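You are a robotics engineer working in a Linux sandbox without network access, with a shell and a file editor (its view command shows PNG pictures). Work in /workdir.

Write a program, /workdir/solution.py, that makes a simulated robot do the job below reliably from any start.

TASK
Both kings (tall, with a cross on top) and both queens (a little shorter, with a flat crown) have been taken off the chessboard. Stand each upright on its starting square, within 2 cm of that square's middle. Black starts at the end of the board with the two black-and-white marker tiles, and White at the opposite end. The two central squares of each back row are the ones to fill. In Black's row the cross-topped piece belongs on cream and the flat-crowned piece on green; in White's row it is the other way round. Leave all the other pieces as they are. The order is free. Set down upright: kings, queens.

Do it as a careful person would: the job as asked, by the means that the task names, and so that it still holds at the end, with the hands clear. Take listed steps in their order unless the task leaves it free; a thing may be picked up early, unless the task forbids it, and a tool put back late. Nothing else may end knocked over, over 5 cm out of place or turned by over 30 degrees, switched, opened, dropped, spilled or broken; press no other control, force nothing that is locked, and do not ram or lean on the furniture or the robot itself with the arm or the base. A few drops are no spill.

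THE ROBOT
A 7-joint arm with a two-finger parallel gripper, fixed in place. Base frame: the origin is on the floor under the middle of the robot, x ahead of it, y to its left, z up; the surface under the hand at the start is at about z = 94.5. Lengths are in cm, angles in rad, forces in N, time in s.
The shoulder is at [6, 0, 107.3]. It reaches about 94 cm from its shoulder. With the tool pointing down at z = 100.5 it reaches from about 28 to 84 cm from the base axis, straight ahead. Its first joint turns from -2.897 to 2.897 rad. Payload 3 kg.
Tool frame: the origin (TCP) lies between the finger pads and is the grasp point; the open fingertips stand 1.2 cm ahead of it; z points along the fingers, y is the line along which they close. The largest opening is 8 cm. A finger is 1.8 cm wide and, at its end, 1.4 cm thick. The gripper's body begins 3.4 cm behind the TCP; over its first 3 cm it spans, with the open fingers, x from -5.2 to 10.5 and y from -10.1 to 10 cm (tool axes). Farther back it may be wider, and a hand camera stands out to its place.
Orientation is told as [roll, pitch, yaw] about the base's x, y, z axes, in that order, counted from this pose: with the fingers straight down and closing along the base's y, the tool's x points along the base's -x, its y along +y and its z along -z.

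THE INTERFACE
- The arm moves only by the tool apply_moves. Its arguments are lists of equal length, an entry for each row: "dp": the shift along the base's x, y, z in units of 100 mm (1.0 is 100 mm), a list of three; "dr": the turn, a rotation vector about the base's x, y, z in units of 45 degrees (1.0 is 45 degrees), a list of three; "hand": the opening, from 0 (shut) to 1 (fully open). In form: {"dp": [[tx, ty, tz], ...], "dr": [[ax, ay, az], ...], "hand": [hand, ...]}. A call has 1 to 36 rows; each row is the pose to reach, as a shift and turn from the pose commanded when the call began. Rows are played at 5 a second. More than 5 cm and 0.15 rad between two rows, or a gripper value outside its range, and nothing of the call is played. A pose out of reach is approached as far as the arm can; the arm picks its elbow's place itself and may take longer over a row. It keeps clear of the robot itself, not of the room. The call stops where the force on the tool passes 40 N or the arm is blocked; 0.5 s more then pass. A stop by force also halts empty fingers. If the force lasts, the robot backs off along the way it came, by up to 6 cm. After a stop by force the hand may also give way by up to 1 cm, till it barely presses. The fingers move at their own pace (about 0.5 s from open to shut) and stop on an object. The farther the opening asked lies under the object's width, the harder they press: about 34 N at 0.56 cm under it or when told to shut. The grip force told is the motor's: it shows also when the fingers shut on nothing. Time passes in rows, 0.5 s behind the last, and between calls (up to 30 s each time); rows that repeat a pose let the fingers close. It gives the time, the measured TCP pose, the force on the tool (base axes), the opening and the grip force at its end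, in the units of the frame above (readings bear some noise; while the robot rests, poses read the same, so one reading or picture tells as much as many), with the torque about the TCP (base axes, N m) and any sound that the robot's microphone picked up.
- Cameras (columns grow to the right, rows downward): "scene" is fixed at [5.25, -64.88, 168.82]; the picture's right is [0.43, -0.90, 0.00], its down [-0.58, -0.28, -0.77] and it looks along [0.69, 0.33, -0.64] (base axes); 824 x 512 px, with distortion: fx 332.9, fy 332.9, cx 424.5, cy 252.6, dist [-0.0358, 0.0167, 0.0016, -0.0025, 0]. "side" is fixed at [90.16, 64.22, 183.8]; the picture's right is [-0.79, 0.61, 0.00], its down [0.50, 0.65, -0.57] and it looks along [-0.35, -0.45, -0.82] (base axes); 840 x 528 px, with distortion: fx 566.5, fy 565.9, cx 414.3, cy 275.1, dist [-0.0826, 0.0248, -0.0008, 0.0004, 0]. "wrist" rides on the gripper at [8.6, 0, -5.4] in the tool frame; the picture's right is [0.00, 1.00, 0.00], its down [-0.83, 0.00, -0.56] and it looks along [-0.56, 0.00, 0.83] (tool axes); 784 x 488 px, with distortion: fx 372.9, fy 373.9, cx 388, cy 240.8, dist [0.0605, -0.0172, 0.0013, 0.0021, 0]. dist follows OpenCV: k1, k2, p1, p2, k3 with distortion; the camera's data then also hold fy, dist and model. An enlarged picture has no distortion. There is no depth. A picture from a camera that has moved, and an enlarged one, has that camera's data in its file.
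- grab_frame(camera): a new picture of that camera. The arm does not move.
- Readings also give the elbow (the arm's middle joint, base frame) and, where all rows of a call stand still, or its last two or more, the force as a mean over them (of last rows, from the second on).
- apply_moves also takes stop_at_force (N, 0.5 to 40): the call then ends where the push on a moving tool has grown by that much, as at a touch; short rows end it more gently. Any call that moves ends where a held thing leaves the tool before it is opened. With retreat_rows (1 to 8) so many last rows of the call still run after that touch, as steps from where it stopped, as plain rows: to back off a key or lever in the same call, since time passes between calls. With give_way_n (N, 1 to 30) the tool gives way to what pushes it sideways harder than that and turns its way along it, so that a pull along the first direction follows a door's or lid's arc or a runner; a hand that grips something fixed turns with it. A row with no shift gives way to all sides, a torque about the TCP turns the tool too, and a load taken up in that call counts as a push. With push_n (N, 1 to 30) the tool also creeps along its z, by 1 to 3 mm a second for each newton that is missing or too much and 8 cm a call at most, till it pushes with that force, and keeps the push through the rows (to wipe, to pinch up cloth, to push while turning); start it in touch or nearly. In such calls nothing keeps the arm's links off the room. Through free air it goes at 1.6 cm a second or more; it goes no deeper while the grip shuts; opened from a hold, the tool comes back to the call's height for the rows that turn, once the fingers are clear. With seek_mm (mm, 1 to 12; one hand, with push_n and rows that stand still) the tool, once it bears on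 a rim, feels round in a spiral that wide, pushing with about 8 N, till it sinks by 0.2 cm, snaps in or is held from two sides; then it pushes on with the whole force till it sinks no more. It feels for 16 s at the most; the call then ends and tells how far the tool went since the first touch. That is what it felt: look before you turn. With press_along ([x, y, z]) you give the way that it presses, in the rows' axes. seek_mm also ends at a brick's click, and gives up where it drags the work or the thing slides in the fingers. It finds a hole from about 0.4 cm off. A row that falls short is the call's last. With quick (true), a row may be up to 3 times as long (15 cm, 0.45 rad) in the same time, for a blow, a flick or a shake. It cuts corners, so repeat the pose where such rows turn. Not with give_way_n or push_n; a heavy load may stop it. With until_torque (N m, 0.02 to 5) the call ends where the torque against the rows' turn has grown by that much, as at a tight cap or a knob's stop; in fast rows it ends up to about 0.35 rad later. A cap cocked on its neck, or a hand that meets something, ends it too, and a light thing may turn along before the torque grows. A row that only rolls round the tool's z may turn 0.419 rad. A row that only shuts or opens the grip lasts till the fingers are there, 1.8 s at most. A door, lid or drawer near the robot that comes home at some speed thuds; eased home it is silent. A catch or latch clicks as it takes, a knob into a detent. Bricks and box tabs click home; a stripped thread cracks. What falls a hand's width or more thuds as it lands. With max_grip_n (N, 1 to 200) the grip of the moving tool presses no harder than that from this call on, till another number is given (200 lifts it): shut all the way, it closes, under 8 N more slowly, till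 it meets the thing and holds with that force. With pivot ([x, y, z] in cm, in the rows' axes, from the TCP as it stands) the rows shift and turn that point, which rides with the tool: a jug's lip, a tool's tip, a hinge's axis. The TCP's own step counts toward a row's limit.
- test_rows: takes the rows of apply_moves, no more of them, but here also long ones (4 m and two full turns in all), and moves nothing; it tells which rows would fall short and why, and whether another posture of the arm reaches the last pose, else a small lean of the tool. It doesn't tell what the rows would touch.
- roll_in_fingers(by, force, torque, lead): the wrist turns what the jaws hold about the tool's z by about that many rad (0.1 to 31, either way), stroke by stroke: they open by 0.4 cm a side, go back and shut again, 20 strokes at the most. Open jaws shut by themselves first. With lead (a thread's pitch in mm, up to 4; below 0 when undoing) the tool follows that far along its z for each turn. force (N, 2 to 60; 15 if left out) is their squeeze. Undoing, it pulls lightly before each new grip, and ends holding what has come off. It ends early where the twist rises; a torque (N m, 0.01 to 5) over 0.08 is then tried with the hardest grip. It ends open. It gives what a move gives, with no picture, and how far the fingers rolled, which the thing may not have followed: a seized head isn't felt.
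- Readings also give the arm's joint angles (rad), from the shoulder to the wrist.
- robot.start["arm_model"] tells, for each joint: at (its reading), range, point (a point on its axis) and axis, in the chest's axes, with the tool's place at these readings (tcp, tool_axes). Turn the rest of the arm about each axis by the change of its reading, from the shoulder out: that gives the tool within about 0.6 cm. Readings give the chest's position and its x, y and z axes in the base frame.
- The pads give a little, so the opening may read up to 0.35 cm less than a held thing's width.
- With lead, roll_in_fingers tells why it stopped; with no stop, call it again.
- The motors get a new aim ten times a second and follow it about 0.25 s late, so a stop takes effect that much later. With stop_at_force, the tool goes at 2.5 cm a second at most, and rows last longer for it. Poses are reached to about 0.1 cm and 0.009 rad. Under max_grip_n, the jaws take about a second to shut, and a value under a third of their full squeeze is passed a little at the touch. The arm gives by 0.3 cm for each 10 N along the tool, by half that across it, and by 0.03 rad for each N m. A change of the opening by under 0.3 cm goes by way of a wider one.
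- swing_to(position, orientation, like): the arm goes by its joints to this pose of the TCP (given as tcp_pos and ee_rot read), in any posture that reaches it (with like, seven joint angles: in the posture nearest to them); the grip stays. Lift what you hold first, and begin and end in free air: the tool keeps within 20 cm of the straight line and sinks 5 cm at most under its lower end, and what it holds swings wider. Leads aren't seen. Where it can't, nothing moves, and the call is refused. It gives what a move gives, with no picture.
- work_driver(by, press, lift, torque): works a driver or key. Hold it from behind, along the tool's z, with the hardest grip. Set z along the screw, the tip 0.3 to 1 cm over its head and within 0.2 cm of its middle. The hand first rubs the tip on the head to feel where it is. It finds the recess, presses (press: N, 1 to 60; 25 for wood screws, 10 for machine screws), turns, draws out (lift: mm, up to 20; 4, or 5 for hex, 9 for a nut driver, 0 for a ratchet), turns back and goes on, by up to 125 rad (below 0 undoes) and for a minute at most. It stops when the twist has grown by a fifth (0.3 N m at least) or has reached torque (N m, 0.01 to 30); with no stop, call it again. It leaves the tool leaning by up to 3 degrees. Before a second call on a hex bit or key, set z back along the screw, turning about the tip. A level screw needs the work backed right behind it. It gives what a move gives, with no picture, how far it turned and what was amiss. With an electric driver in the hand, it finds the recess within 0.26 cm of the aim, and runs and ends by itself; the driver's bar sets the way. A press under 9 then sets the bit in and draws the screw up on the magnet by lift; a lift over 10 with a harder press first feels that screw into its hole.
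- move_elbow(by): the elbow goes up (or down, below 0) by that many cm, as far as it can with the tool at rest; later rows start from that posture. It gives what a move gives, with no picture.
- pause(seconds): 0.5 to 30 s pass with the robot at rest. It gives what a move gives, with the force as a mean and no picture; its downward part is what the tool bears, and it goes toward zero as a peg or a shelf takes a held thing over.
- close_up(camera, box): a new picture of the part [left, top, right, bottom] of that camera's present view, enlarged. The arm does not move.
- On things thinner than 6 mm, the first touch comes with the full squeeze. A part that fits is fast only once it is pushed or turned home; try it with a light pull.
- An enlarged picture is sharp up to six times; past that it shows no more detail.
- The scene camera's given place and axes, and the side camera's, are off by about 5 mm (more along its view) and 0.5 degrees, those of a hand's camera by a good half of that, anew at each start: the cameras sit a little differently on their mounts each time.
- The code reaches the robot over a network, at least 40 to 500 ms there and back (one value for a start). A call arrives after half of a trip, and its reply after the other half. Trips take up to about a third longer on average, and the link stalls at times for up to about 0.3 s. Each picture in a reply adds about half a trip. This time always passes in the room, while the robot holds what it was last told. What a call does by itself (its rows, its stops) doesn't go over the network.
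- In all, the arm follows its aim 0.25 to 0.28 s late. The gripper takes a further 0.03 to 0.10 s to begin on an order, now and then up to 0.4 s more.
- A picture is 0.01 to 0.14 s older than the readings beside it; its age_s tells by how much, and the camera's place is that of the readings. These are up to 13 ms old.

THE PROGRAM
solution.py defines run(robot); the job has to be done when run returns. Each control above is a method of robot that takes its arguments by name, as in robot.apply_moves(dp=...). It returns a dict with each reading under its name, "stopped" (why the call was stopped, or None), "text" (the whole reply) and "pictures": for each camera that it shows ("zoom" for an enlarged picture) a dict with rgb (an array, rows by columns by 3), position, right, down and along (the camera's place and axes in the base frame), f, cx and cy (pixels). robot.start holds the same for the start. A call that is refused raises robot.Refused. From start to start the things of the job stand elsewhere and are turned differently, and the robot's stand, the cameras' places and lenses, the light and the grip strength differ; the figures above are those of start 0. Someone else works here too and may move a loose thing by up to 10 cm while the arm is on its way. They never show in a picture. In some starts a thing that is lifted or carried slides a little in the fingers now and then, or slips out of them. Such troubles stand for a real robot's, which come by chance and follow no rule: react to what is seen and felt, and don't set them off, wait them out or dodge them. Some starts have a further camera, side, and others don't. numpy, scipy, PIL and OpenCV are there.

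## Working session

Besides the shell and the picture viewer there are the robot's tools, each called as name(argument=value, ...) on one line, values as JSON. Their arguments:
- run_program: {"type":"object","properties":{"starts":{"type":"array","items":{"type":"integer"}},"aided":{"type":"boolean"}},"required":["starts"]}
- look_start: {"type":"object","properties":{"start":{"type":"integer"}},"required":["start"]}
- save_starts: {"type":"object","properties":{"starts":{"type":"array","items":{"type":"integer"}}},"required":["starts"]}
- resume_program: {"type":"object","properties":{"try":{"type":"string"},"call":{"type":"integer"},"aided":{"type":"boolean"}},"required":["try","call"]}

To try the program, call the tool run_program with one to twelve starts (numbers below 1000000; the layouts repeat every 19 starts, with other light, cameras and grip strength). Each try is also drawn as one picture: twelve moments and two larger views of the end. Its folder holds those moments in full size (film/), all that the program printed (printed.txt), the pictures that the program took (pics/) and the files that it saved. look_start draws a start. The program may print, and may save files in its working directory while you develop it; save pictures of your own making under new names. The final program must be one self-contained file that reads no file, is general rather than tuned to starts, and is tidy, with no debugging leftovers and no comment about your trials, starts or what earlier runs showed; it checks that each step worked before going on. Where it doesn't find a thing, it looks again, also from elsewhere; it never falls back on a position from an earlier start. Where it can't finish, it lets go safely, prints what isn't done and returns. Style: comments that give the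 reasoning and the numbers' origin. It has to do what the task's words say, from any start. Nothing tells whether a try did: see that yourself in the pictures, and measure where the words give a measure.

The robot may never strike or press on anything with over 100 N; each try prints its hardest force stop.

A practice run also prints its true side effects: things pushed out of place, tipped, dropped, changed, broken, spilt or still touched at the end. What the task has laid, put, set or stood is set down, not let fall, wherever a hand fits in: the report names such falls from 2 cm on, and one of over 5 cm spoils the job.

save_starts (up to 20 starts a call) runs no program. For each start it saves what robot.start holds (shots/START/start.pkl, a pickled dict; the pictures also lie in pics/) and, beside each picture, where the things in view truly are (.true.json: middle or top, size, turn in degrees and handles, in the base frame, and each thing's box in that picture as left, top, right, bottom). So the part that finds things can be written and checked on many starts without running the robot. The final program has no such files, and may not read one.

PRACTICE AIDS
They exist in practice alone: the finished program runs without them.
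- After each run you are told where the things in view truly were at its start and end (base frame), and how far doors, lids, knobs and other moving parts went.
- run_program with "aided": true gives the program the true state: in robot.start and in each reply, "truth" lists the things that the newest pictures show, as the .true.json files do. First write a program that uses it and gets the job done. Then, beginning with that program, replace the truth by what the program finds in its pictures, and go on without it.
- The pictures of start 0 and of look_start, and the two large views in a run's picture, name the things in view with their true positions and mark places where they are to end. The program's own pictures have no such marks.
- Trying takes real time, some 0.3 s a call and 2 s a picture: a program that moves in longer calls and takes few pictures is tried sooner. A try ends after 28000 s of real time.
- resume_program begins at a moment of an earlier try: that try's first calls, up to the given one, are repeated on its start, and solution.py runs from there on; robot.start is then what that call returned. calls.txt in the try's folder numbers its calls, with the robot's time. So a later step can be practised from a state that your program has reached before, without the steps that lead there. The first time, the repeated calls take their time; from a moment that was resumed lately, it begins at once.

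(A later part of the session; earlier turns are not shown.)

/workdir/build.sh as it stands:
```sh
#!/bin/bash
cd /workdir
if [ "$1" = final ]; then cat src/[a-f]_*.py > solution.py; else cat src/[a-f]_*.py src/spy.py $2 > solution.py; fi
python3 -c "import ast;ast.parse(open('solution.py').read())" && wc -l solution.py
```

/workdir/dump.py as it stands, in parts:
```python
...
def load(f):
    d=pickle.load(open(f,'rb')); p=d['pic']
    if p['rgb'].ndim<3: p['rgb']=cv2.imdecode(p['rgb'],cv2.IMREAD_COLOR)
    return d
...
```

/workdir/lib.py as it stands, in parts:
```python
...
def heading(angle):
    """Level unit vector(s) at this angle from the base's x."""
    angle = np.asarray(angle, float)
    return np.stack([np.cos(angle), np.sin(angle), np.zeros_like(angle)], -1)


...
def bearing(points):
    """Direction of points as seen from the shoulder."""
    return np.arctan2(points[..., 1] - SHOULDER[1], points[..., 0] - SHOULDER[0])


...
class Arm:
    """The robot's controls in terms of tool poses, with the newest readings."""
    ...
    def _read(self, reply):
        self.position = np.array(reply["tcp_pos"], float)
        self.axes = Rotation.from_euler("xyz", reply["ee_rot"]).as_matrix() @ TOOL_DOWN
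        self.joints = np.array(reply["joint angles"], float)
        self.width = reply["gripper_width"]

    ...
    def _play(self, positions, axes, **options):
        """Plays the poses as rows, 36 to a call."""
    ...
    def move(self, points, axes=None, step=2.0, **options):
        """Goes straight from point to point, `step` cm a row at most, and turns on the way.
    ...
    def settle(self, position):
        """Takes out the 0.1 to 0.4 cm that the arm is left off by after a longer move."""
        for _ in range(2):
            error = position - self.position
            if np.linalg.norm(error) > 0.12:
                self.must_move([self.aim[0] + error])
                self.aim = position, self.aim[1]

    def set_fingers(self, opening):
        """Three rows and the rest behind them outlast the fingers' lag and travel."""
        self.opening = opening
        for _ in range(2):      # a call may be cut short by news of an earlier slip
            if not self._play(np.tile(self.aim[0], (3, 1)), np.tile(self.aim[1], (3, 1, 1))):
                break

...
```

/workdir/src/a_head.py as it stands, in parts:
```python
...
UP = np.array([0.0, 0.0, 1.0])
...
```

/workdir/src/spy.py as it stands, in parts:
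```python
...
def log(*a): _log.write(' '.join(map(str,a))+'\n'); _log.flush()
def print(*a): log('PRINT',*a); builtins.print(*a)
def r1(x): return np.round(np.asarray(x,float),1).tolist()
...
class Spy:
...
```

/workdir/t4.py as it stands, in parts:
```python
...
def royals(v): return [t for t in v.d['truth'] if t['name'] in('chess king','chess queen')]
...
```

```bash
cd /workdir; grep -v "force on the tool changed" runs/013_start20/log.txt | cut -c1-220; grep -h MOVED runs/013_start{21,23,28,29,34}/log.txt | cut -c1-200; grep -c . runs/013_start*/log.txt
```

```text
survey #1 t=1.2
board [53.8, 39.0, 98.1] 1.0 35 #32 t=49.7
  examine s15 [79.0, -1.2, 94.5]  0.77 -> black queen [79.3, -0.8, 94.5]  s=0.85 [true queen d=[0.0, 0.0, 0.0] tilt 0]
  examine s17 [32.8, -6.3, 94.5]  0.74 -> white queen [32.9, -6.3, 94.5]  s=0.83 [true queen d=[0.0, 0.1, 0.0] tilt 0]
  examine s19 [68.2, 1.5, 94.5]  0.65 -> white king [68.4, 1.8, 94.5]  s=0.78 [true king d=[0.0, -0.0, -0.0] tilt 0]
  examine s21 [95.8, -7.2, 94.5]  0.63 -> black king [96.1, -7.1, 94.5]  s=0.82 [true king d=[0.1, 0.0, -0.0] tilt 0]
PLAN white queen 27.6 -> [52.1, 25.2, 98.1] 52.6 [7.2, 10.0] [1.5, 1.4] 3.5s #50 t=99.9
  taken w 1.66 [true queen d=[-0.1, 0.0, 0.0] tilt 0] #58 t=118.1
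  release at [0.0, -0.1, -0.1] w 1.59 F [-0.7, 0.8, -0.3] [true queen d=[-0.0, 0.1, -0.4] tilt 1]
  put [true queen d=[-0.0, 0.2, -0.2] tilt 0] #64 t=133.1
  confirm s25 x1 white queen [52.2, 25.4, 98.1]  s=0.70 [true queen d=[-0.1, -0.0, 0.0] tilt 0]
  confirm s26 x1 black queen [79.3, -0.8, 94.5]  s=0.79 [true queen d=[0.0, 0.0, 0.0] tilt 0]
  confirm s27 x1 white king [68.4, 1.8, 94.5]  s=0.88 [true king d=[-0.0, 0.0, -0.0] tilt 0]
  confirm s28 x1 black king [96.0, -7.1, 94.5]  s=0.78 [true king d=[0.2, 0.0, -0.0] tilt 0]
PLAN white king 62.5 -> [56.1, 25.3, 98.1] 56.1 [6.7, 0.0] [1.6, 1.5] 1.5s #73 t=142.8
  taken w 1.6 [true king d=[-0.0, -0.0, -0.0] tilt 1] #80 t=156.8
  release at [0.0, -0.0, 0.1] w 1.6 F [0.1, 0.6, -0.4] [true king d=[-0.0, 0.1, 0.6] tilt 4]
  put [true king d=[0.0, 0.4, 0.3] tilt 0] #86 t=171.3
  confirm s31 x1 white king [56.1, 25.7, 98.1]  s=0.53 [true king d=[-0.0, -0.0, -0.0] tilt 0]
  confirm s32 x1 black queen [79.2, -0.8, 94.5]  s=0.76 [true queen d=[0.1, -0.0, 0.0] tilt 0]
  confirm s33 x1 black king [96.0, -7.1, 94.5]  s=0.78 [true king d=[0.2, -0.0, -0.0] tilt 0]
PLAN black king 90.3 -> [69.8, -5.0, 94.5] 64.0 [6.7, 40.0] [1.1, 1.2] 1.4s #93 t=179.8
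     ! 99 apply_moves 196.6 [91.85, -7.42, 114.66] w 0.0 ['stopped in row 13: the held thing left the tool; the commanded pose is now the measured one']
   MOVED 99 apply_moves 196.6 chess king [96.2, -7.2, 99.4] -> [81.8, -10.9, 95.7] tilt 95 tcp [96.26, -7.23, 101.16] [91.85, -7.42, 114.66]
PRINT Setback: a move ended early (stopped in row 13: the held thing left the tool; the commanded pose is now the measured one).
  release at [-4.4, -0.2, 13.5] w 0.0 F [0.7, -1.0, 0.8] [true queen d=[-12.5, 6.6, -13.4] tilt 0]
  confirm s35 x1 black queen [79.3, -0.8, 94.5]  s=0.78 [true queen d=[0.0, -0.0, 0.0] tilt 0]
  confirm s36 x3 LOST black king [96.0, -7.1, 94.5]  s=0.78 [true king d=[-14.2, -3.8, -3.6] tilt 95]
  examine s42 [86.5, -9.9, 96.1] lying 0.65 -> black king [86.4, -9.9, 96.1] lying [-1.0, -0.2, -0.1] s=0.87 [true king d=[0.1, 0.1, 0.0] tilt 95]
PLAN black queen 73.3 -> [51.6, 52.7, 98.1] 69.7 [7.2, 0.0] [1.6, 1.5] 0.4s #122 t=237.0
  taken w 1.35 [true queen d=[0.0, -0.1, 0.7] tilt 0] #128 t=249.2
  release at [0.1, -0.1, -0.6] w 1.35 F [-0.1, 0.2, -0.1] [true queen d=[-0.0, 0.0, 0.3] tilt 0]
  put [true queen d=[0.1, -0.1, -0.2] tilt 0] #134 t=265.1
  confirm s46 x1 black queen [51.7, 52.6, 98.1]  s=0.87 [true queen d=[0.0, -0.0, 0.0] tilt 0]
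  confirm s47 x1 black king [86.4, -9.9, 96.1] lying [-1.0, -0.2, -0.1] s=0.84 [true king d=[0.1, 0.1, 0.0] tilt 95]
PLAN black king 81.0 -> [69.9, -4.0, 94.5] 64.0 [5.2, 75.0] [1.1, 0.3] 0.7s #139 t=273.7
     ! 145 apply_moves 286.8 [79.38, -11.46, 109.3] w 0.0 ['stopped in row 12: the held thing left the tool; the commanded pose is now the measured one']
PRINT Setback: a move ended early (stopped in row 12: the held thing left the tool; the commanded pose is now the measured one).
  release at [-1.9, -0.5, 13.1] w 0.0 F [-0.9, 0.3, 1.1] [true king d=[0.6, 0.7, -7.4] tilt 0]
  confirm s49 x3 LOST black king [86.4, -9.9, 96.1] lying [-1.0, -0.2, -0.1] s=0.84 [true king d=[-1.7, 0.2, 3.6] tilt 0]
  examine s55 [79.6, -11.1, 94.5]  0.74 -> black king [79.9, -10.8, 94.5]  s=0.86 [true king d=[0.1, 0.0, -0.0] tilt 0]
PLAN black king 74.7 -> [55.6, 52.7, 98.1] 72.4 [6.7, -10.0] [1.5, 0.4] 0.5s #163 t=314.4
  taken w 1.54 [true king d=[0.1, 0.1, 0.0] tilt 0] #170 t=326.9
     ! 171 swing_to 328.5 [75.1, 23.83, 116.75] w 0.0 ['heard: thud']
   MOVED 171 swing_to 328.5 chess king [78.9, -11.4, 114.7] -> [66.3, 12.9, 96.6] tilt 84 tcp [78.78, -11.52, 116.54] [75.1, 23.83, 116.75]
     ! 172 swing_to 329.2 [75.16, 23.83, 116.66] w 0.0 ['stopped: the held thing left the tool; the commanded pose is now the measured one']
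   MOVED 172 swing_to 329.2 chess king [66.3, 12.9, 96.6] -> [65.3, 14.0, 95.7] tilt 95 tcp [75.1, 23.83, 116.75] [75.16, 23.83, 116.66]
PRINT Setback: a swing ended early (the held thing left the tool; the commanded pose is now the measured one).
  confirm s58 x3 LOST black king [79.9, -10.8, 94.5]  s=0.86 [true king d=[-14.6, 24.8, -3.6] tilt 95]
  examine s64 [68.2, 19.3, 96.1] lying 0.64 -> black king [68.2, 17.9, 96.1] lying [-0.6, -0.8, -0.1] s=0.69 [true king d=[0.0, -0.0, 0.0] tilt 95]
PLAN black king 64.7 -> [73.1, 10.8, 94.5] 68.0 [5.2, 75.0] [1.1, 0.2] 0.7s #188 t=362.9
   MOVED 194 apply_moves 376.2 chess king [65.3, 14.0, 95.7] -> [63.7, 11.8, 114.7] tilt 95 tcp [64.95, 13.62, 96.19] [63.4, 11.43, 115.23]
  taken w 1.05 [true king d=[0.1, 0.1, -0.0] tilt 95] #194 t=376.2
   MOVED 195 swing_to 377.9 chess king [63.7, 11.8, 114.7] -> [63.6, 10.9, 119.0] tilt 93 tcp [63.4, 11.43, 115.23] [63.12, 10.61, 119.45]
   MOVED 196 swing_to 379.7 chess king [63.6, 10.9, 119.0] -> [65.5, 9.1, 119.3] tilt 55 tcp [63.12, 10.61, 119.45] [65.07, 8.77, 119.77]
     ! 197 swing_to 381.5 [68.97, 4.34, 115.27] w 0.01 ['heard: thud']
   MOVED 197 swing_to 381.5 chess king [65.5, 9.1, 119.3] -> [77.7, 14.0, 99.3] tilt 158 tcp [65.07, 8.77, 119.77] [68.97, 4.34, 115.27]
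PRINT Setback: the black king slipped out.
     ! 198 swing_to 382.4 [68.94, 4.43, 115.34] w 0.01 ['stopped: the held thing left the tool; the commanded pose is now the measured one']
   MOVED 198 swing_to 382.4 chess king [77.7, 14.0, 99.3] -> [75.5, 13.9, 95.7] tilt 95 tcp [68.97, 4.34, 115.27] [68.94, 4.43, 115.34]
PRINT Setback: a swing ended early (the held thing left the tool; the commanded pose is now the measured one).
  confirm s67 x3 LOST black king [68.2, 17.9, 96.1] lying [-0.6, -0.8, -0.1] s=0.69 [true king d=[10.2, -0.1, 0.0] tilt 95]
  examine s73 [61.0, 58.5, 94.5]  0.37 ->
  examine s74 [20.5, 13.2, 94.5]  0.35 ->
  examine s75 [65.5, 58.5, 94.5]  0.33 ->
  examine s76 [101.8, 28.5, 94.5]  0.32 ->
  examine s77 [70.8, 12.2, 96.1] lying 0.66 -> black king [70.9, 12.2, 96.1] lying [0.9, 0.3, -0.1] s=0.76 [true king d=[0.1, 0.0, 0.0] tilt 95]
PLAN none #224 t=439.5
  confirm s79 x1 black queen [51.7, 52.6, 98.1]  s=0.86 [true queen d=[0.0, 0.0, 0.0] tilt 0]
  confirm s80 x1 white queen [52.1, 25.4, 98.1]  s=0.70 [true queen d=[-0.0, 0.0, 0.0] tilt 0]
  confirm s81 x1 white king [56.1, 25.7, 98.1]  s=0.65 [true king d=[0.0, 0.0, -0.0] tilt 0]
PRINT Not done: the black king isn't on its square.
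END #231 t=447.2 82
runs/013_start20/log.txt:76
runs/013_start21/log.txt:48
runs/013_start23/log.txt:48
runs/013_start28/log.txt:48
runs/013_start29/log.txt:42
runs/013_start34/log.txt:42
```

View /workdir/runs/013_start20/film.png

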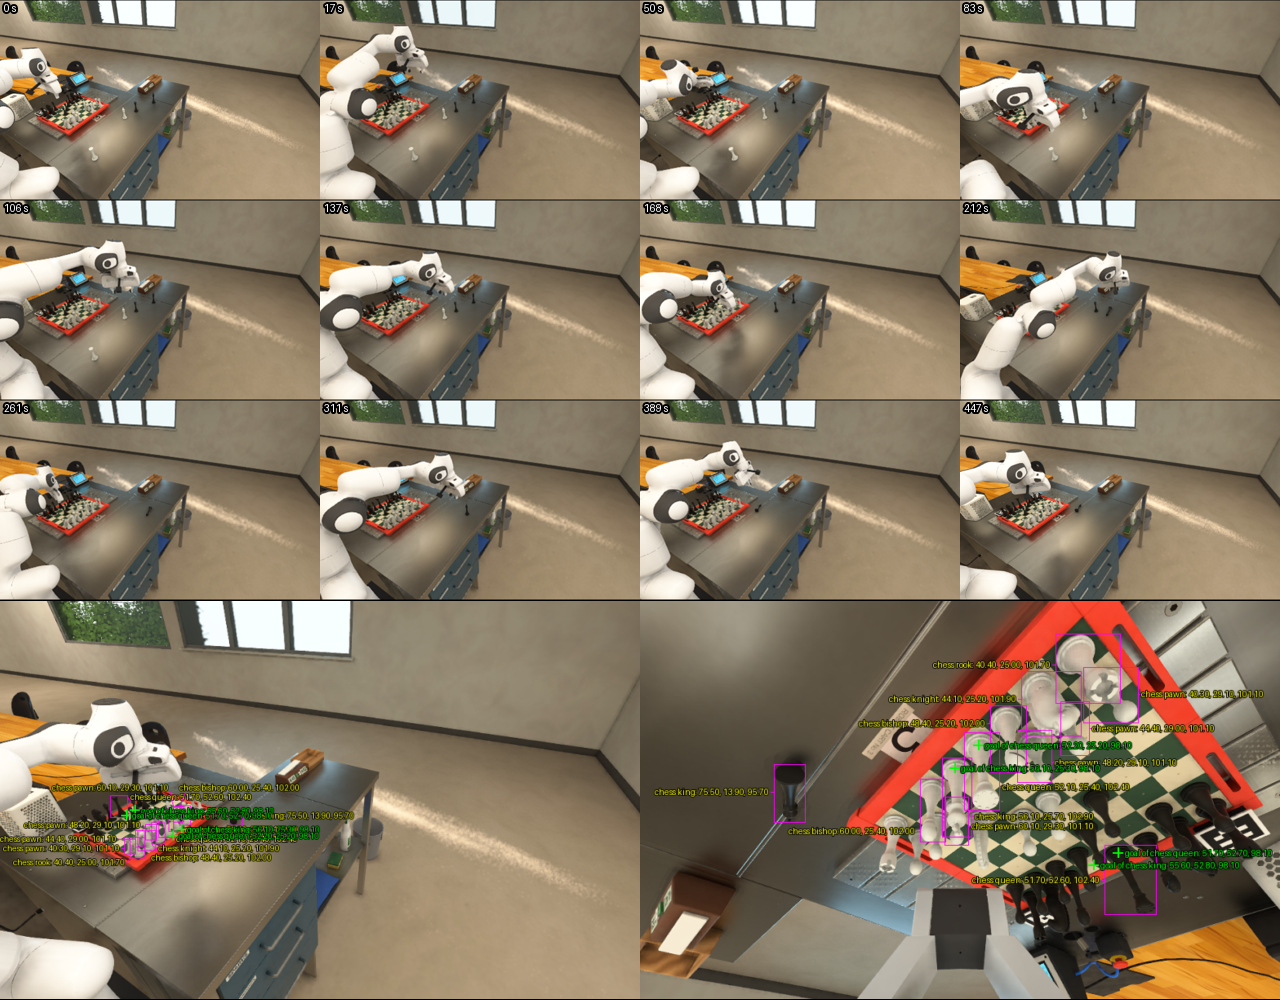

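```bash
cd /workdir; sed -n '95,101p;141,146p;166,173p' runs/013_start20/calls.txt | cut -c1-260; ls runs/013_start20 | grep -v pkl; grep -h "taken" runs/012*/log.txt runs/013*/log.txt | cut -c1-80; python3 - <<'EOF'
import pickle
for n in (0,7,9,10,4):
    s=pickle.load(open(f'/workdir/shots/{n}/start.pkl','rb')); print(n,[k for k in s if k not in('pictures','text')] if n==0 else '', s['finger_force'])
EOF
```

```text
95 188.6 s apply_moves
96 188.7 s grab_frame
97 192.0 s apply_moves
98 193.4 s apply_moves
99 196.6 s apply_moves
100 197.9 s apply_moves
101 198.9 s apply_moves
141 279.1 s apply_moves
142 279.2 s grab_frame
143 282.4 s apply_moves
144 283.8 s apply_moves
145 286.8 s apply_moves
146 288.2 s apply_moves
166 318.6 s grab_frame
167 321.7 s apply_moves
168 322.5 s apply_moves
169 323.9 s apply_moves
170 326.9 s apply_moves
171 328.5 s swing_to
172 329.2 s swing_to
173 331.8 s swing_to
calls.txt
film
film.png
log.txt
pics
printed.txt
solution.py
  taken w 1.67 [true king d=[-0.1, -0.0, 0.1] tilt 1] #56 t=110.1
  taken w 1.58 [true queen d=[-0.1, -0.1, 0.2] tilt 0] #78 t=154.0
  taken w 1.64 [true king d=[0.0, -0.0, 0.2] tilt 1] #101 t=200.4
  taken w 1.71 [true king d=[-0.0, -0.0, 0.2] tilt 0] #122 t=244.8
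  taken w 1.62 [true queen d=[0.1, -0.1, 0.2] tilt 0] #142 t=288.4
  taken w 1.52 [true queen d=[0.1, -0.0, 0.2] tilt 0] #60 t=112.5
  taken w 1.62 [true king d=[-0.2, -0.3, 0.2] tilt 1] #85 t=160.0
  taken w 1.49 [true queen d=[0.2, 0.1, 0.2] tilt 0] #106 t=199.9
  taken w 1.64 [true king d=[-0.1, 0.0, 0.2] tilt 0] #127 t=242.7
  taken w 1.59 [true king d=[-0.1, -0.2, 0.2] tilt 0] #146 t=280.4
  taken w 1.53 [true queen d=[-0.2, -0.2, 0.2] tilt 0] #166 t=317.5
  taken w 1.66 [true queen d=[-0.1, 0.0, 0.0] tilt 0] #58 t=118.1
  taken w 1.6 [true king d=[-0.0, -0.0, -0.0] tilt 1] #80 t=156.8
  taken w 1.35 [true queen d=[0.0, -0.1, 0.7] tilt 0] #128 t=249.2
  taken w 1.54 [true king d=[0.1, 0.1, 0.0] tilt 0] #170 t=326.9
  taken w 1.05 [true king d=[0.1, 0.1, -0.0] tilt 95] #194 t=376.2
  taken w 1.64 [true queen d=[-0.1, -0.0, 0.0] tilt 0] #58 t=108.8
  taken w 1.61 [true king d=[-0.0, -0.0, 0.1] tilt 1] #83 t=151.9
  taken w 1.66 [true queen d=[0.1, -0.0, 0.1] tilt 0] #105 t=191.7
  taken w 1.63 [true king d=[-0.0, 0.0, 0.0] tilt 1] #125 t=235.0
  taken w 1.55 [true king d=[-0.1, -0.1, 0.0] tilt 1] #140 t=269.4
  taken w 1.65 [true queen d=[-0.3, 0.1, 0.0] tilt 0] #59 t=132.3
  taken w 1.62 [true king d=[-0.2, 0.3, -0.0] tilt 1] #84 t=184.5
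  taken w 1.6 [true king d=[-0.2, 0.0, 0.0] tilt 0] #107 t=232.1
  taken w 1.71 [true queen d=[-0.0, -0.0, 0.0] tilt 0] #127 t=275.9
  taken w 1.69 [true queen d=[-0.2, 0.1, 0.0] tilt 0] #144 t=316.2
  taken w 1.65 [true queen d=[-0.0, -0.2, 0.0] tilt 0] #57 t=113.8
  taken w 1.61 [true queen d=[-0.0, -0.0, 0.1] tilt 0] #80 t=157.9
  taken w 1.6 [true king d=[0.0, -0.1, 0.1] tilt 1] #101 t=201.4
  taken w 1.6 [true king d=[0.1, 0.0, 0.1] tilt 1] #120 t=241.1
  taken w 1.62 [true king d=[-0.1, -0.0, 0.1] tilt 0] #136 t=276.2
  taken w 1.74 [true queen d=[-0.1, -0.0, 0.0] tilt 0] #56 t=110.4
  taken w 1.61 [true king d=[-0.0, -0.0, -0.0] tilt 0] #78 t=148.8
  taken w 1.62 [true king d=[0.1, 0.0, -0.1] tilt 0] #96 t=183.0
  taken w 1.62 [true queen d=[-0.0, -0.0, 0.0] tilt 0] #115 t=220.0
  taken w 1.52 [true king d=[-0.1, -0.1, 0.0] tilt 0] #54 t=119.8
  taken w 1.61 [true queen d=[-0.1, 0.0, -0.0] tilt 0] #77 t=168.6
  taken w 1.75 [true queen d=[0.1, -0.3, 0.1] tilt 3] #99 t=214.5
  taken w 1.59 [true king d=[-0.0, -0.1, 0.1] tilt 1] #116 t=252.9
0 ['stopped', 'time', 'tcp_pos', 'ee_rot', 'wrist_force', 'torque', 'gripper_width', 'finger_force', 'joint angles', 'elbow', 'chest position', 'chest axes', 'arm_model'] 0.1
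7  0.0
9  0.0
10  0.0
4  0.1
```

```bash
cd /workdir; cat > src/x_grip.py <<'EOF'
GRIP=None
def run(real):
    robot=Spy(real); arm=Arm(robot)
    def show(tag):
        t=min(robot.royals(),key=lambda t:np.linalg.norm(np.array(t['centre'])-arm.position))
        log(tag,robot.last['time'],r1(arm.position),'w',arm.width,'ff',robot.last['finger_force'],'F',robot.last['wrist_force'],'rel',r1((t['centre']-arm.position)@arm.axes),'yaw',t['yaw'],'tilt',t['tilt'])
    def wait(n,tag):
        for i in range(n):
            arm._read(robot.pause(seconds=1.0)); show(tag)
    show('start'); arm.opening=0
    arm._play(np.tile(arm.aim[0],(5,1)),np.tile(arm.aim[1],(5,1,1)),**({'max_grip_n':GRIP} if GRIP else {})); show('shut')
    wait(5,'table')
    arm.move([arm.position+1*UP]); show('1cm'); wait(10,'1cm')
    for k in range(7): arm.move([arm.position+2*UP]); show('up')
    wait(10,'high')
EOF
./build.sh dev src/x_grip.py
```

```text
1360 solution.py
```

resume_program(try="013_start20", call=168, aided=true)

```text
start 20: the program ran to its end; ended at 370 s after 34 calls; force stops 0; side effects: black king tipped; black king was dropped, not set down; chess king was let fall 16 cm into its place; picture: runs/014_start20/film.png
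truly, at the start (base frame, cm): chess king middle [96.2, -7.1, 99.3], turned 94.0 degrees; square e8 top [55.6, 52.8, 98.1], turned 1.0 degrees; chess queen middle [79.3, -0.8, 98.8], turned 68.0 degrees; square d8 top [51.7, 52.7, 98.1], turned 1.0 degrees; chess king middle [68.4, 1.8, 99.3], turned 110.0 degrees; square e1 top [56.1, 25.3, 98.1], turned 1.0 degrees; chess queen middle [32.9, -6.2, 98.8], turned 88.0 degrees; square d1 top [52.2, 25.2, 98.1], turned 1.0 degrees; chess knight middle [44.1, 25.2, 101.9], turned 150.0 degrees; chess pawn middle [40.3, 29.1, 101.1], turned -74.0 degrees; chess pawn middle [44.4, 29.0, 101.1], turned -176.0 degrees; chess rook middle [40.4, 25.0, 101.7], turned -118.0 degrees; chess pawn middle [48.2, 29.1, 101.1], turned -2.0 degrees; chess bishop middle [48.4, 25.2, 102.0], turned -179.0 degrees; chess pawn middle [48.0, 41.0, 101.1], turned -27.0 degrees; chess pawn middle [52.1, 37.1, 101.1], turned -26.0 degrees
truly, at the end (base frame, cm): chess king middle [90.6, -0.4, 95.7], turned -82.0 degrees; chess queen middle [51.7, 52.7, 102.4], turned -166.0 degrees; square d8 top [51.7, 52.7, 98.1], turned 1.0 degrees; chess king middle [56.0, 25.3, 102.9], turned 74.0 degrees; square e1 top [56.1, 25.3, 98.1], turned 1.0 degrees; chess queen middle [52.0, 25.4, 102.4], turned 53.0 degrees; square d1 top [52.2, 25.2, 98.1], turned 1.0 degrees; chess rook middle [67.7, 25.5, 101.7], turned -70.0 degrees; clock start key middle [111.9, 8.0, 97.9], slid to -0.0 (shut 0.0, open 0.2); clock reset key middle [114.1, 8.0, 97.9], slid to -0.0 (shut 0.0, open 0.2); chess bishop middle [60.0, 25.4, 102.0], turned 81.0 degrees; clock lever middle [113.0, 12.9, 100.5], turned to -3.5 degrees (shut -4.0, open 4.0); chess pawn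 middle [67.8, 29.4, 101.1], turned -135.0 degrees; chess clock middle [113.0, 11.5, 97.1], turned 0.0 degrees
truly, parts that move: top drawer slides from 0 (shut) to 300 (open) mm: 0 at the start, 0 to 0 on the way, 0 at the end; middle drawer slides from 0 (shut) to 300 (open) mm: 0 at the start, 0 to 0 on the way, 0 at the end; clock start key slides from 0 (shut) to 2 (open) mm: -0 at the start, -0 to -0 on the way, -0 at the end; clock reset key slides from 0 (shut) to 2 (open) mm: -0 at the start, -0 to -0 on the way, -0 at the end; clock lever turns from -4 (shut) to 4 (open) degrees: -3.5 at the start, -3.5 to -3.5 on the way, -3.5 at the end
```

```bash
cd /workdir; cat runs/014_start20/log.txt | cut -c1-170; cat runs/014_start20/printed.txt
```

```text
start 321.4 [79.9, -11.0, 101.1] w 3.99 ff 0.0 F [-0.3, -0.6, -0.4] rel [-13.7, 2.1, 7.9] yaw -82.0 tilt 95
shut 323.2 [79.9, -11.0, 101.2] w 0.0 ff 29.7 F [0.0, -0.1, -0.4] rel [-13.7, 2.1, 8.0] yaw -82.0 tilt 95
table 324.8 [79.9, -11.0, 101.2] w 0.0 ff 29.3 F [-0.6, -0.2, -0.4] rel [-13.7, 2.1, 8.0] yaw -82.0 tilt 95
table 326.4 [79.9, -11.0, 101.2] w 0.0 ff 30.0 F [-0.8, 0.2, -0.4] rel [-13.7, 2.1, 8.0] yaw -82.0 tilt 95
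table 327.9 [79.9, -11.0, 101.2] w 0.0 ff 29.6 F [0.9, 0.2, -0.2] rel [-13.7, 2.1, 8.0] yaw -82.0 tilt 95
table 329.5 [79.9, -11.0, 101.2] w 0.0 ff 29.4 F [-0.2, -0.5, 1.3] rel [-13.7, 2.1, 8.0] yaw -82.0 tilt 95
table 331.1 [79.9, -11.0, 101.2] w 0.0 ff 29.5 F [0.8, -0.6, 0.2] rel [-13.7, 2.1, 8.0] yaw -82.0 tilt 95
1cm 331.9 [79.9, -11.0, 102.2] w 0.0 ff 29.4 F [-0.7, 0.4, -0.4] rel [-13.5, 2.1, 9.0] yaw -82.0 tilt 95
1cm 333.5 [79.9, -11.0, 102.2] w 0.0 ff 29.9 F [-0.1, -0.4, -0.1] rel [-13.5, 2.1, 9.0] yaw -82.0 tilt 95
1cm 335.1 [79.9, -11.0, 102.2] w 0.0 ff 29.4 F [1.0, 0.0, -0.6] rel [-13.5, 2.1, 9.0] yaw -82.0 tilt 95
1cm 336.6 [79.9, -11.0, 102.2] w 0.0 ff 29.6 F [0.2, -0.8, -0.4] rel [-13.5, 2.1, 9.0] yaw -82.0 tilt 95
1cm 338.2 [79.9, -11.0, 102.2] w 0.0 ff 29.4 F [-0.3, 0.0, 0.2] rel [-13.5, 2.1, 9.0] yaw -82.0 tilt 95
1cm 339.8 [79.9, -11.0, 102.2] w 0.0 ff 29.4 F [0.2, -0.5, 0.0] rel [-13.5, 2.1, 9.0] yaw -82.0 tilt 95
1cm 341.4 [79.9, -11.0, 102.2] w 0.0 ff 29.9 F [-0.6, -0.3, -0.3] rel [-13.5, 2.1, 9.0] yaw -82.0 tilt 95
1cm 342.9 [79.9, -11.0, 102.2] w 0.0 ff 29.3 F [0.1, 0.5, -0.1] rel [-13.5, 2.1, 9.0] yaw -82.0 tilt 95
1cm 344.5 [79.9, -11.0, 102.2] w 0.0 ff 29.3 F [0.4, -0.8, -0.5] rel [-13.5, 2.1, 9.0] yaw -82.0 tilt 95
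1cm 346.1 [79.9, -11.0, 102.2] w 0.0 ff 29.2 F [0.2, 0.0, -0.6] rel [-13.5, 2.1, 9.0] yaw -82.0 tilt 95
1cm 347.7 [79.9, -11.0, 102.2] w 0.0 ff 29.0 F [0.9, -0.3, 0.5] rel [-13.5, 2.1, 9.0] yaw -82.0 tilt 95
up 348.7 [79.9, -10.8, 104.1] w 0.0 ff 29.2 F [0.0, 0.9, -0.8] rel [-13.1, 2.0, 10.8] yaw -82.0 tilt 95
up 349.5 [80.0, -10.7, 106.0] w 0.0 ff 29.8 F [0.0, 0.6, 0.2] rel [-12.7, 1.9, 12.7] yaw -82.0 tilt 95
up 350.3 [79.9, -10.5, 107.9] w 0.0 ff 29.5 F [-0.1, 0.2, -0.5] rel [-12.3, 1.7, 14.5] yaw -82.0 tilt 95
up 351.1 [79.9, -10.4, 109.9] w 0.0 ff 29.4 F [0.4, -0.4, 0.2] rel [-11.9, 1.6, 16.5] yaw -82.0 tilt 95
up 351.9 [79.8, -10.1, 111.8] w 0.0 ff 29.2 F [-0.3, -0.3, 0.3] rel [-11.5, 1.4, 18.4] yaw -82.0 tilt 95
up 352.9 [79.7, -10.0, 113.9] w 0.0 ff 29.3 F [0.0, -0.4, -0.6] rel [-11.1, 1.2, 20.5] yaw -82.0 tilt 95
up 353.9 [79.6, -9.9, 115.9] w 0.0 ff 30.1 F [0.4, -0.4, -0.7] rel [-10.7, 1.0, 22.4] yaw -82.0 tilt 95
high 355.5 [79.6, -9.9, 115.9] w 0.0 ff 29.3 F [-0.1, -1.1, -0.3] rel [-10.7, 1.0, 22.4] yaw -82.0 tilt 95
high 357.0 [79.6, -9.9, 115.9] w 0.0 ff 29.5 F [0.4, -0.2, 0.4] rel [-10.7, 1.0, 22.4] yaw -82.0 tilt 95
high 358.6 [79.6, -9.9, 115.9] w 0.0 ff 29.6 F [-0.6, 0.1, -0.1] rel [-10.7, 1.0, 22.4] yaw -82.0 tilt 95
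high 360.2 [79.6, -9.9, 115.9] w 0.0 ff 29.6 F [-0.5, -0.9, 0.0] rel [-10.7, 1.0, 22.4] yaw -82.0 tilt 95
high 361.8 [79.6, -9.9, 115.9] w 0.0 ff 29.0 F [-0.8, -0.1, 1.0] rel [-10.7, 1.0, 22.4] yaw -82.0 tilt 95
high 363.4 [79.6, -9.9, 115.9] w 0.0 ff 30.0 F [0.0, 0.3, 0.5] rel [-10.7, 1.0, 22.4] yaw -82.0 tilt 95
high 364.9 [79.6, -9.9, 115.9] w 0.0 ff 29.3 F [0.6, 0.0, 0.3] rel [-10.7, 1.0, 22.4] yaw -82.0 tilt 95
high 366.5 [79.6, -9.9, 115.9] w 0.0 ff 29.8 F [-0.6, 0.0, 0.2] rel [-10.7, 1.0, 22.4] yaw -82.0 tilt 95
high 368.1 [79.6, -9.9, 115.9] w 0.0 ff 29.2 F [0.3, -0.8, -0.2] rel [-10.7, 1.0, 22.4] yaw -82.0 tilt 95
high 369.7 [79.6, -9.9, 115.9] w 0.0 ff 29.6 F [0.3, 0.0, 0.5] rel [-10.7, 1.0, 22.4] yaw -82.0 tilt 95
```

```bash
cd /workdir; cat > src/x_grip.py <<'EOF'
GRIP=None
def run(real):
    robot=Spy(real); arm=Arm(robot)
    def king(): return min(robot.royals(),key=lambda t:np.linalg.norm(np.array(t['centre'])-arm.position))
    def show(tag):
        t=king()
        log(tag,robot.last['time'],r1(arm.position),'w',arm.width,'ff',robot.last['finger_force'],'rel',r1((t['centre']-arm.position)@arm.axes),'yaw',t['yaw'],'tilt',t['tilt'])
    def wait(n,tag):
        for i in range(n):
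            arm._read(robot.pause(seconds=1.0)); show(tag)
    home=arm.position.copy(); back=-0.33*heading(bearing(home))
    for rep in range(4):
        show('start'); arm.opening=0
        arm._play(np.tile(arm.aim[0],(5,1)),np.tile(arm.aim[1],(5,1,1)),**({'max_grip_n':GRIP} if GRIP else {})); show('shut')
        wait(2,'table')
        for k in (1,3,6,9,12,15):
            arm.move([home+k*(UP+back)],step=1.5); show('up')
            if not arm.holding: return
        wait(4,'high')
        arm.move([home+2*UP]); show('down'); arm.move([home-UP],step=0.2,stop_at_force=3); show('touch')
        if not arm.holding: return
        arm.set_fingers(4); arm.move([home]); arm.settle(home)
EOF
./build.sh dev src/x_grip.py
```

```text
1367 solution.py
```

resume_program(try="013_start20", call=97, aided=true)

```text
start 20: the program ran to its end; ended at 217 s after 15 calls; force stops 0; side effects: black king tipped; black king on the floor; picture: runs/015_start20/film.png
truly, at the start (base frame, cm): chess king middle [96.2, -7.1, 99.3], turned 94.0 degrees; square e8 top [55.6, 52.8, 98.1], turned 1.0 degrees; chess queen middle [79.3, -0.8, 98.8], turned 68.0 degrees; square d8 top [51.7, 52.7, 98.1], turned 1.0 degrees; chess king middle [68.4, 1.8, 99.3], turned 110.0 degrees; square e1 top [56.1, 25.3, 98.1], turned 1.0 degrees; chess queen middle [32.9, -6.2, 98.8], turned 88.0 degrees; square d1 top [52.2, 25.2, 98.1], turned 1.0 degrees; chess knight middle [44.1, 25.2, 101.9], turned 150.0 degrees; chess pawn middle [40.3, 29.1, 101.1], turned -74.0 degrees; chess pawn middle [44.4, 29.0, 101.1], turned -176.0 degrees; chess rook middle [40.4, 25.0, 101.7], turned -118.0 degrees; chess pawn middle [48.2, 29.1, 101.1], turned -2.0 degrees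; chess bishop middle [48.4, 25.2, 102.0], turned -179.0 degrees; chess pawn middle [48.0, 41.0, 101.1], turned -27.0 degrees; chess pawn middle [52.1, 37.1, 101.1], turned -26.0 degrees
truly, at the end (base frame, cm): chess king middle [80.7, -62.8, 1.2], turned -159.0 degrees; chess queen middle [79.3, -0.8, 98.8], turned 68.0 degrees; square d8 top [51.7, 52.7, 98.1], turned 1.0 degrees; chess king middle [56.0, 25.3, 102.9], turned 74.0 degrees; square e1 top [56.1, 25.3, 98.1], turned 1.0 degrees; chess queen middle [52.0, 25.4, 102.4], turned 53.0 degrees; square d1 top [52.2, 25.2, 98.1], turned 1.0 degrees; clock start key middle [111.9, 8.0, 97.9], slid to -0.0 (shut 0.0, open 0.2); clock reset key middle [114.1, 8.0, 97.9], slid to -0.0 (shut 0.0, open 0.2); chess clock middle [113.0, 11.5, 97.1], turned 0.0 degrees; clock lever middle [113.0, 12.9, 100.5], turned to -3.5 degrees (shut -4.0, open 4.0); wooden tray middle [131.3, 13.5, 97.0], turned 0.0 degrees; chess rook middle [67.7, 25.5, 101.7], turned -70.0 degrees
truly, parts that move: top drawer slides from 0 (shut) to 300 (open) mm: 0 at the start, 0 to 0 on the way, 0 at the end; middle drawer slides from 0 (shut) to 300 (open) mm: 0 at the start, 0 to 0 on the way, 0 at the end; clock start key slides from 0 (shut) to 2 (open) mm: -0 at the start, -0 to -0 on the way, -0 at the end; clock reset key slides from 0 (shut) to 2 (open) mm: -0 at the start, -0 to -0 on the way, -0 at the end; clock lever turns from -4 (shut) to 4 (open) degrees: -3.5 at the start, -3.5 to -3.5 on the way, -3.5 at the end
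```

```bash
cd /workdir; cat runs/015_start20/log.txt | cut -c1-150; cat runs/015_start20/printed.txt
```

```text
start 190.0 [96.2, -7.2, 101.1] w 3.99 ff 0.0 rel [-1.2, -0.1, 1.4] yaw 94.0 tilt 0
shut 191.8 [96.2, -7.2, 101.1] w 1.62 ff 38.0 rel [-1.1, -0.1, 1.3] yaw 94.0 tilt 1
table 193.4 [96.2, -7.2, 101.1] w 1.62 ff 38.2 rel [-1.1, -0.1, 1.3] yaw 94.0 tilt 1
table 194.9 [96.2, -7.2, 101.1] w 1.62 ff 38.5 rel [-1.1, -0.1, 1.3] yaw 94.0 tilt 1
up 195.8 [95.9, -7.0, 102.1] w 1.62 ff 38.1 rel [-1.2, 0.0, 1.4] yaw 94.0 tilt 1
up 196.8 [95.3, -7.1, 104.2] w 1.62 ff 37.7 rel [-1.2, 0.0, 1.3] yaw 94.0 tilt 1
up 198.0 [94.3, -7.0, 107.2] w 1.62 ff 38.2 rel [-1.1, -0.0, 1.4] yaw 94.0 tilt 1
up 199.2 [93.2, -7.0, 110.2] w 1.62 ff 37.6 rel [-1.1, -0.1, 1.3] yaw 94.0 tilt 1
up 200.4 [92.2, -6.8, 113.1] w 1.62 ff 37.8 rel [-1.1, -0.1, 1.3] yaw 94.0 tilt 1
up 201.6 [91.2, -6.8, 116.1] w 1.62 ff 37.7 rel [-1.1, -0.0, 1.3] yaw 94.0 tilt 1
high 203.1 [91.2, -6.8, 116.1] w 1.62 ff 38.4 rel [-1.1, -0.0, 1.3] yaw 94.0 tilt 1
high 204.7 [91.2, -6.8, 116.1] w 1.62 ff 37.8 rel [-1.1, -0.0, 1.3] yaw 94.0 tilt 1
high 206.3 [91.2, -6.8, 116.1] w 1.62 ff 37.8 rel [-1.1, -0.0, 1.3] yaw 94.0 tilt 1
high 207.9 [91.2, -6.8, 116.1] w 1.62 ff 37.7 rel [-1.1, -0.0, 1.3] yaw 94.0 tilt 1
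     ! 14 apply_moves 209.8 [95.0, -7.09, 106.33] w 0.0 ['heard: thud', 'stopped in row 7: the held thing left the tool; the commanded pose is now the
   MOVED 14 apply_moves 209.8 chess king [91.2, -6.8, 114.4] -> [74.4, -17.1, 95.7] tilt 95 tcp [91.21, -6.8, 116.14] [95.0, -7.09, 106.33]
down 209.8 [95.0, -7.1, 106.3] w 0.0 ff 29.5 rel [-16.6, -7.2, -4.1] yaw 68.0 tilt 0
     ! 15 apply_moves 216.8 [96.25, -7.13, 100.33] w 0.0 ['heard: thud']
   MOVED 15 apply_moves 216.8 chess king [74.4, -17.1, 95.7] -> [80.7, -62.8, 1.2] tilt 95 tcp [95.0, -7.09, 106.33] [96.25, -7.13, 100.33]
touch 216.8 [96.2, -7.1, 100.3] w 0.0 ff 29.9 rel [-13.6, -7.4, -9.5] yaw 68.0 tilt 0
```

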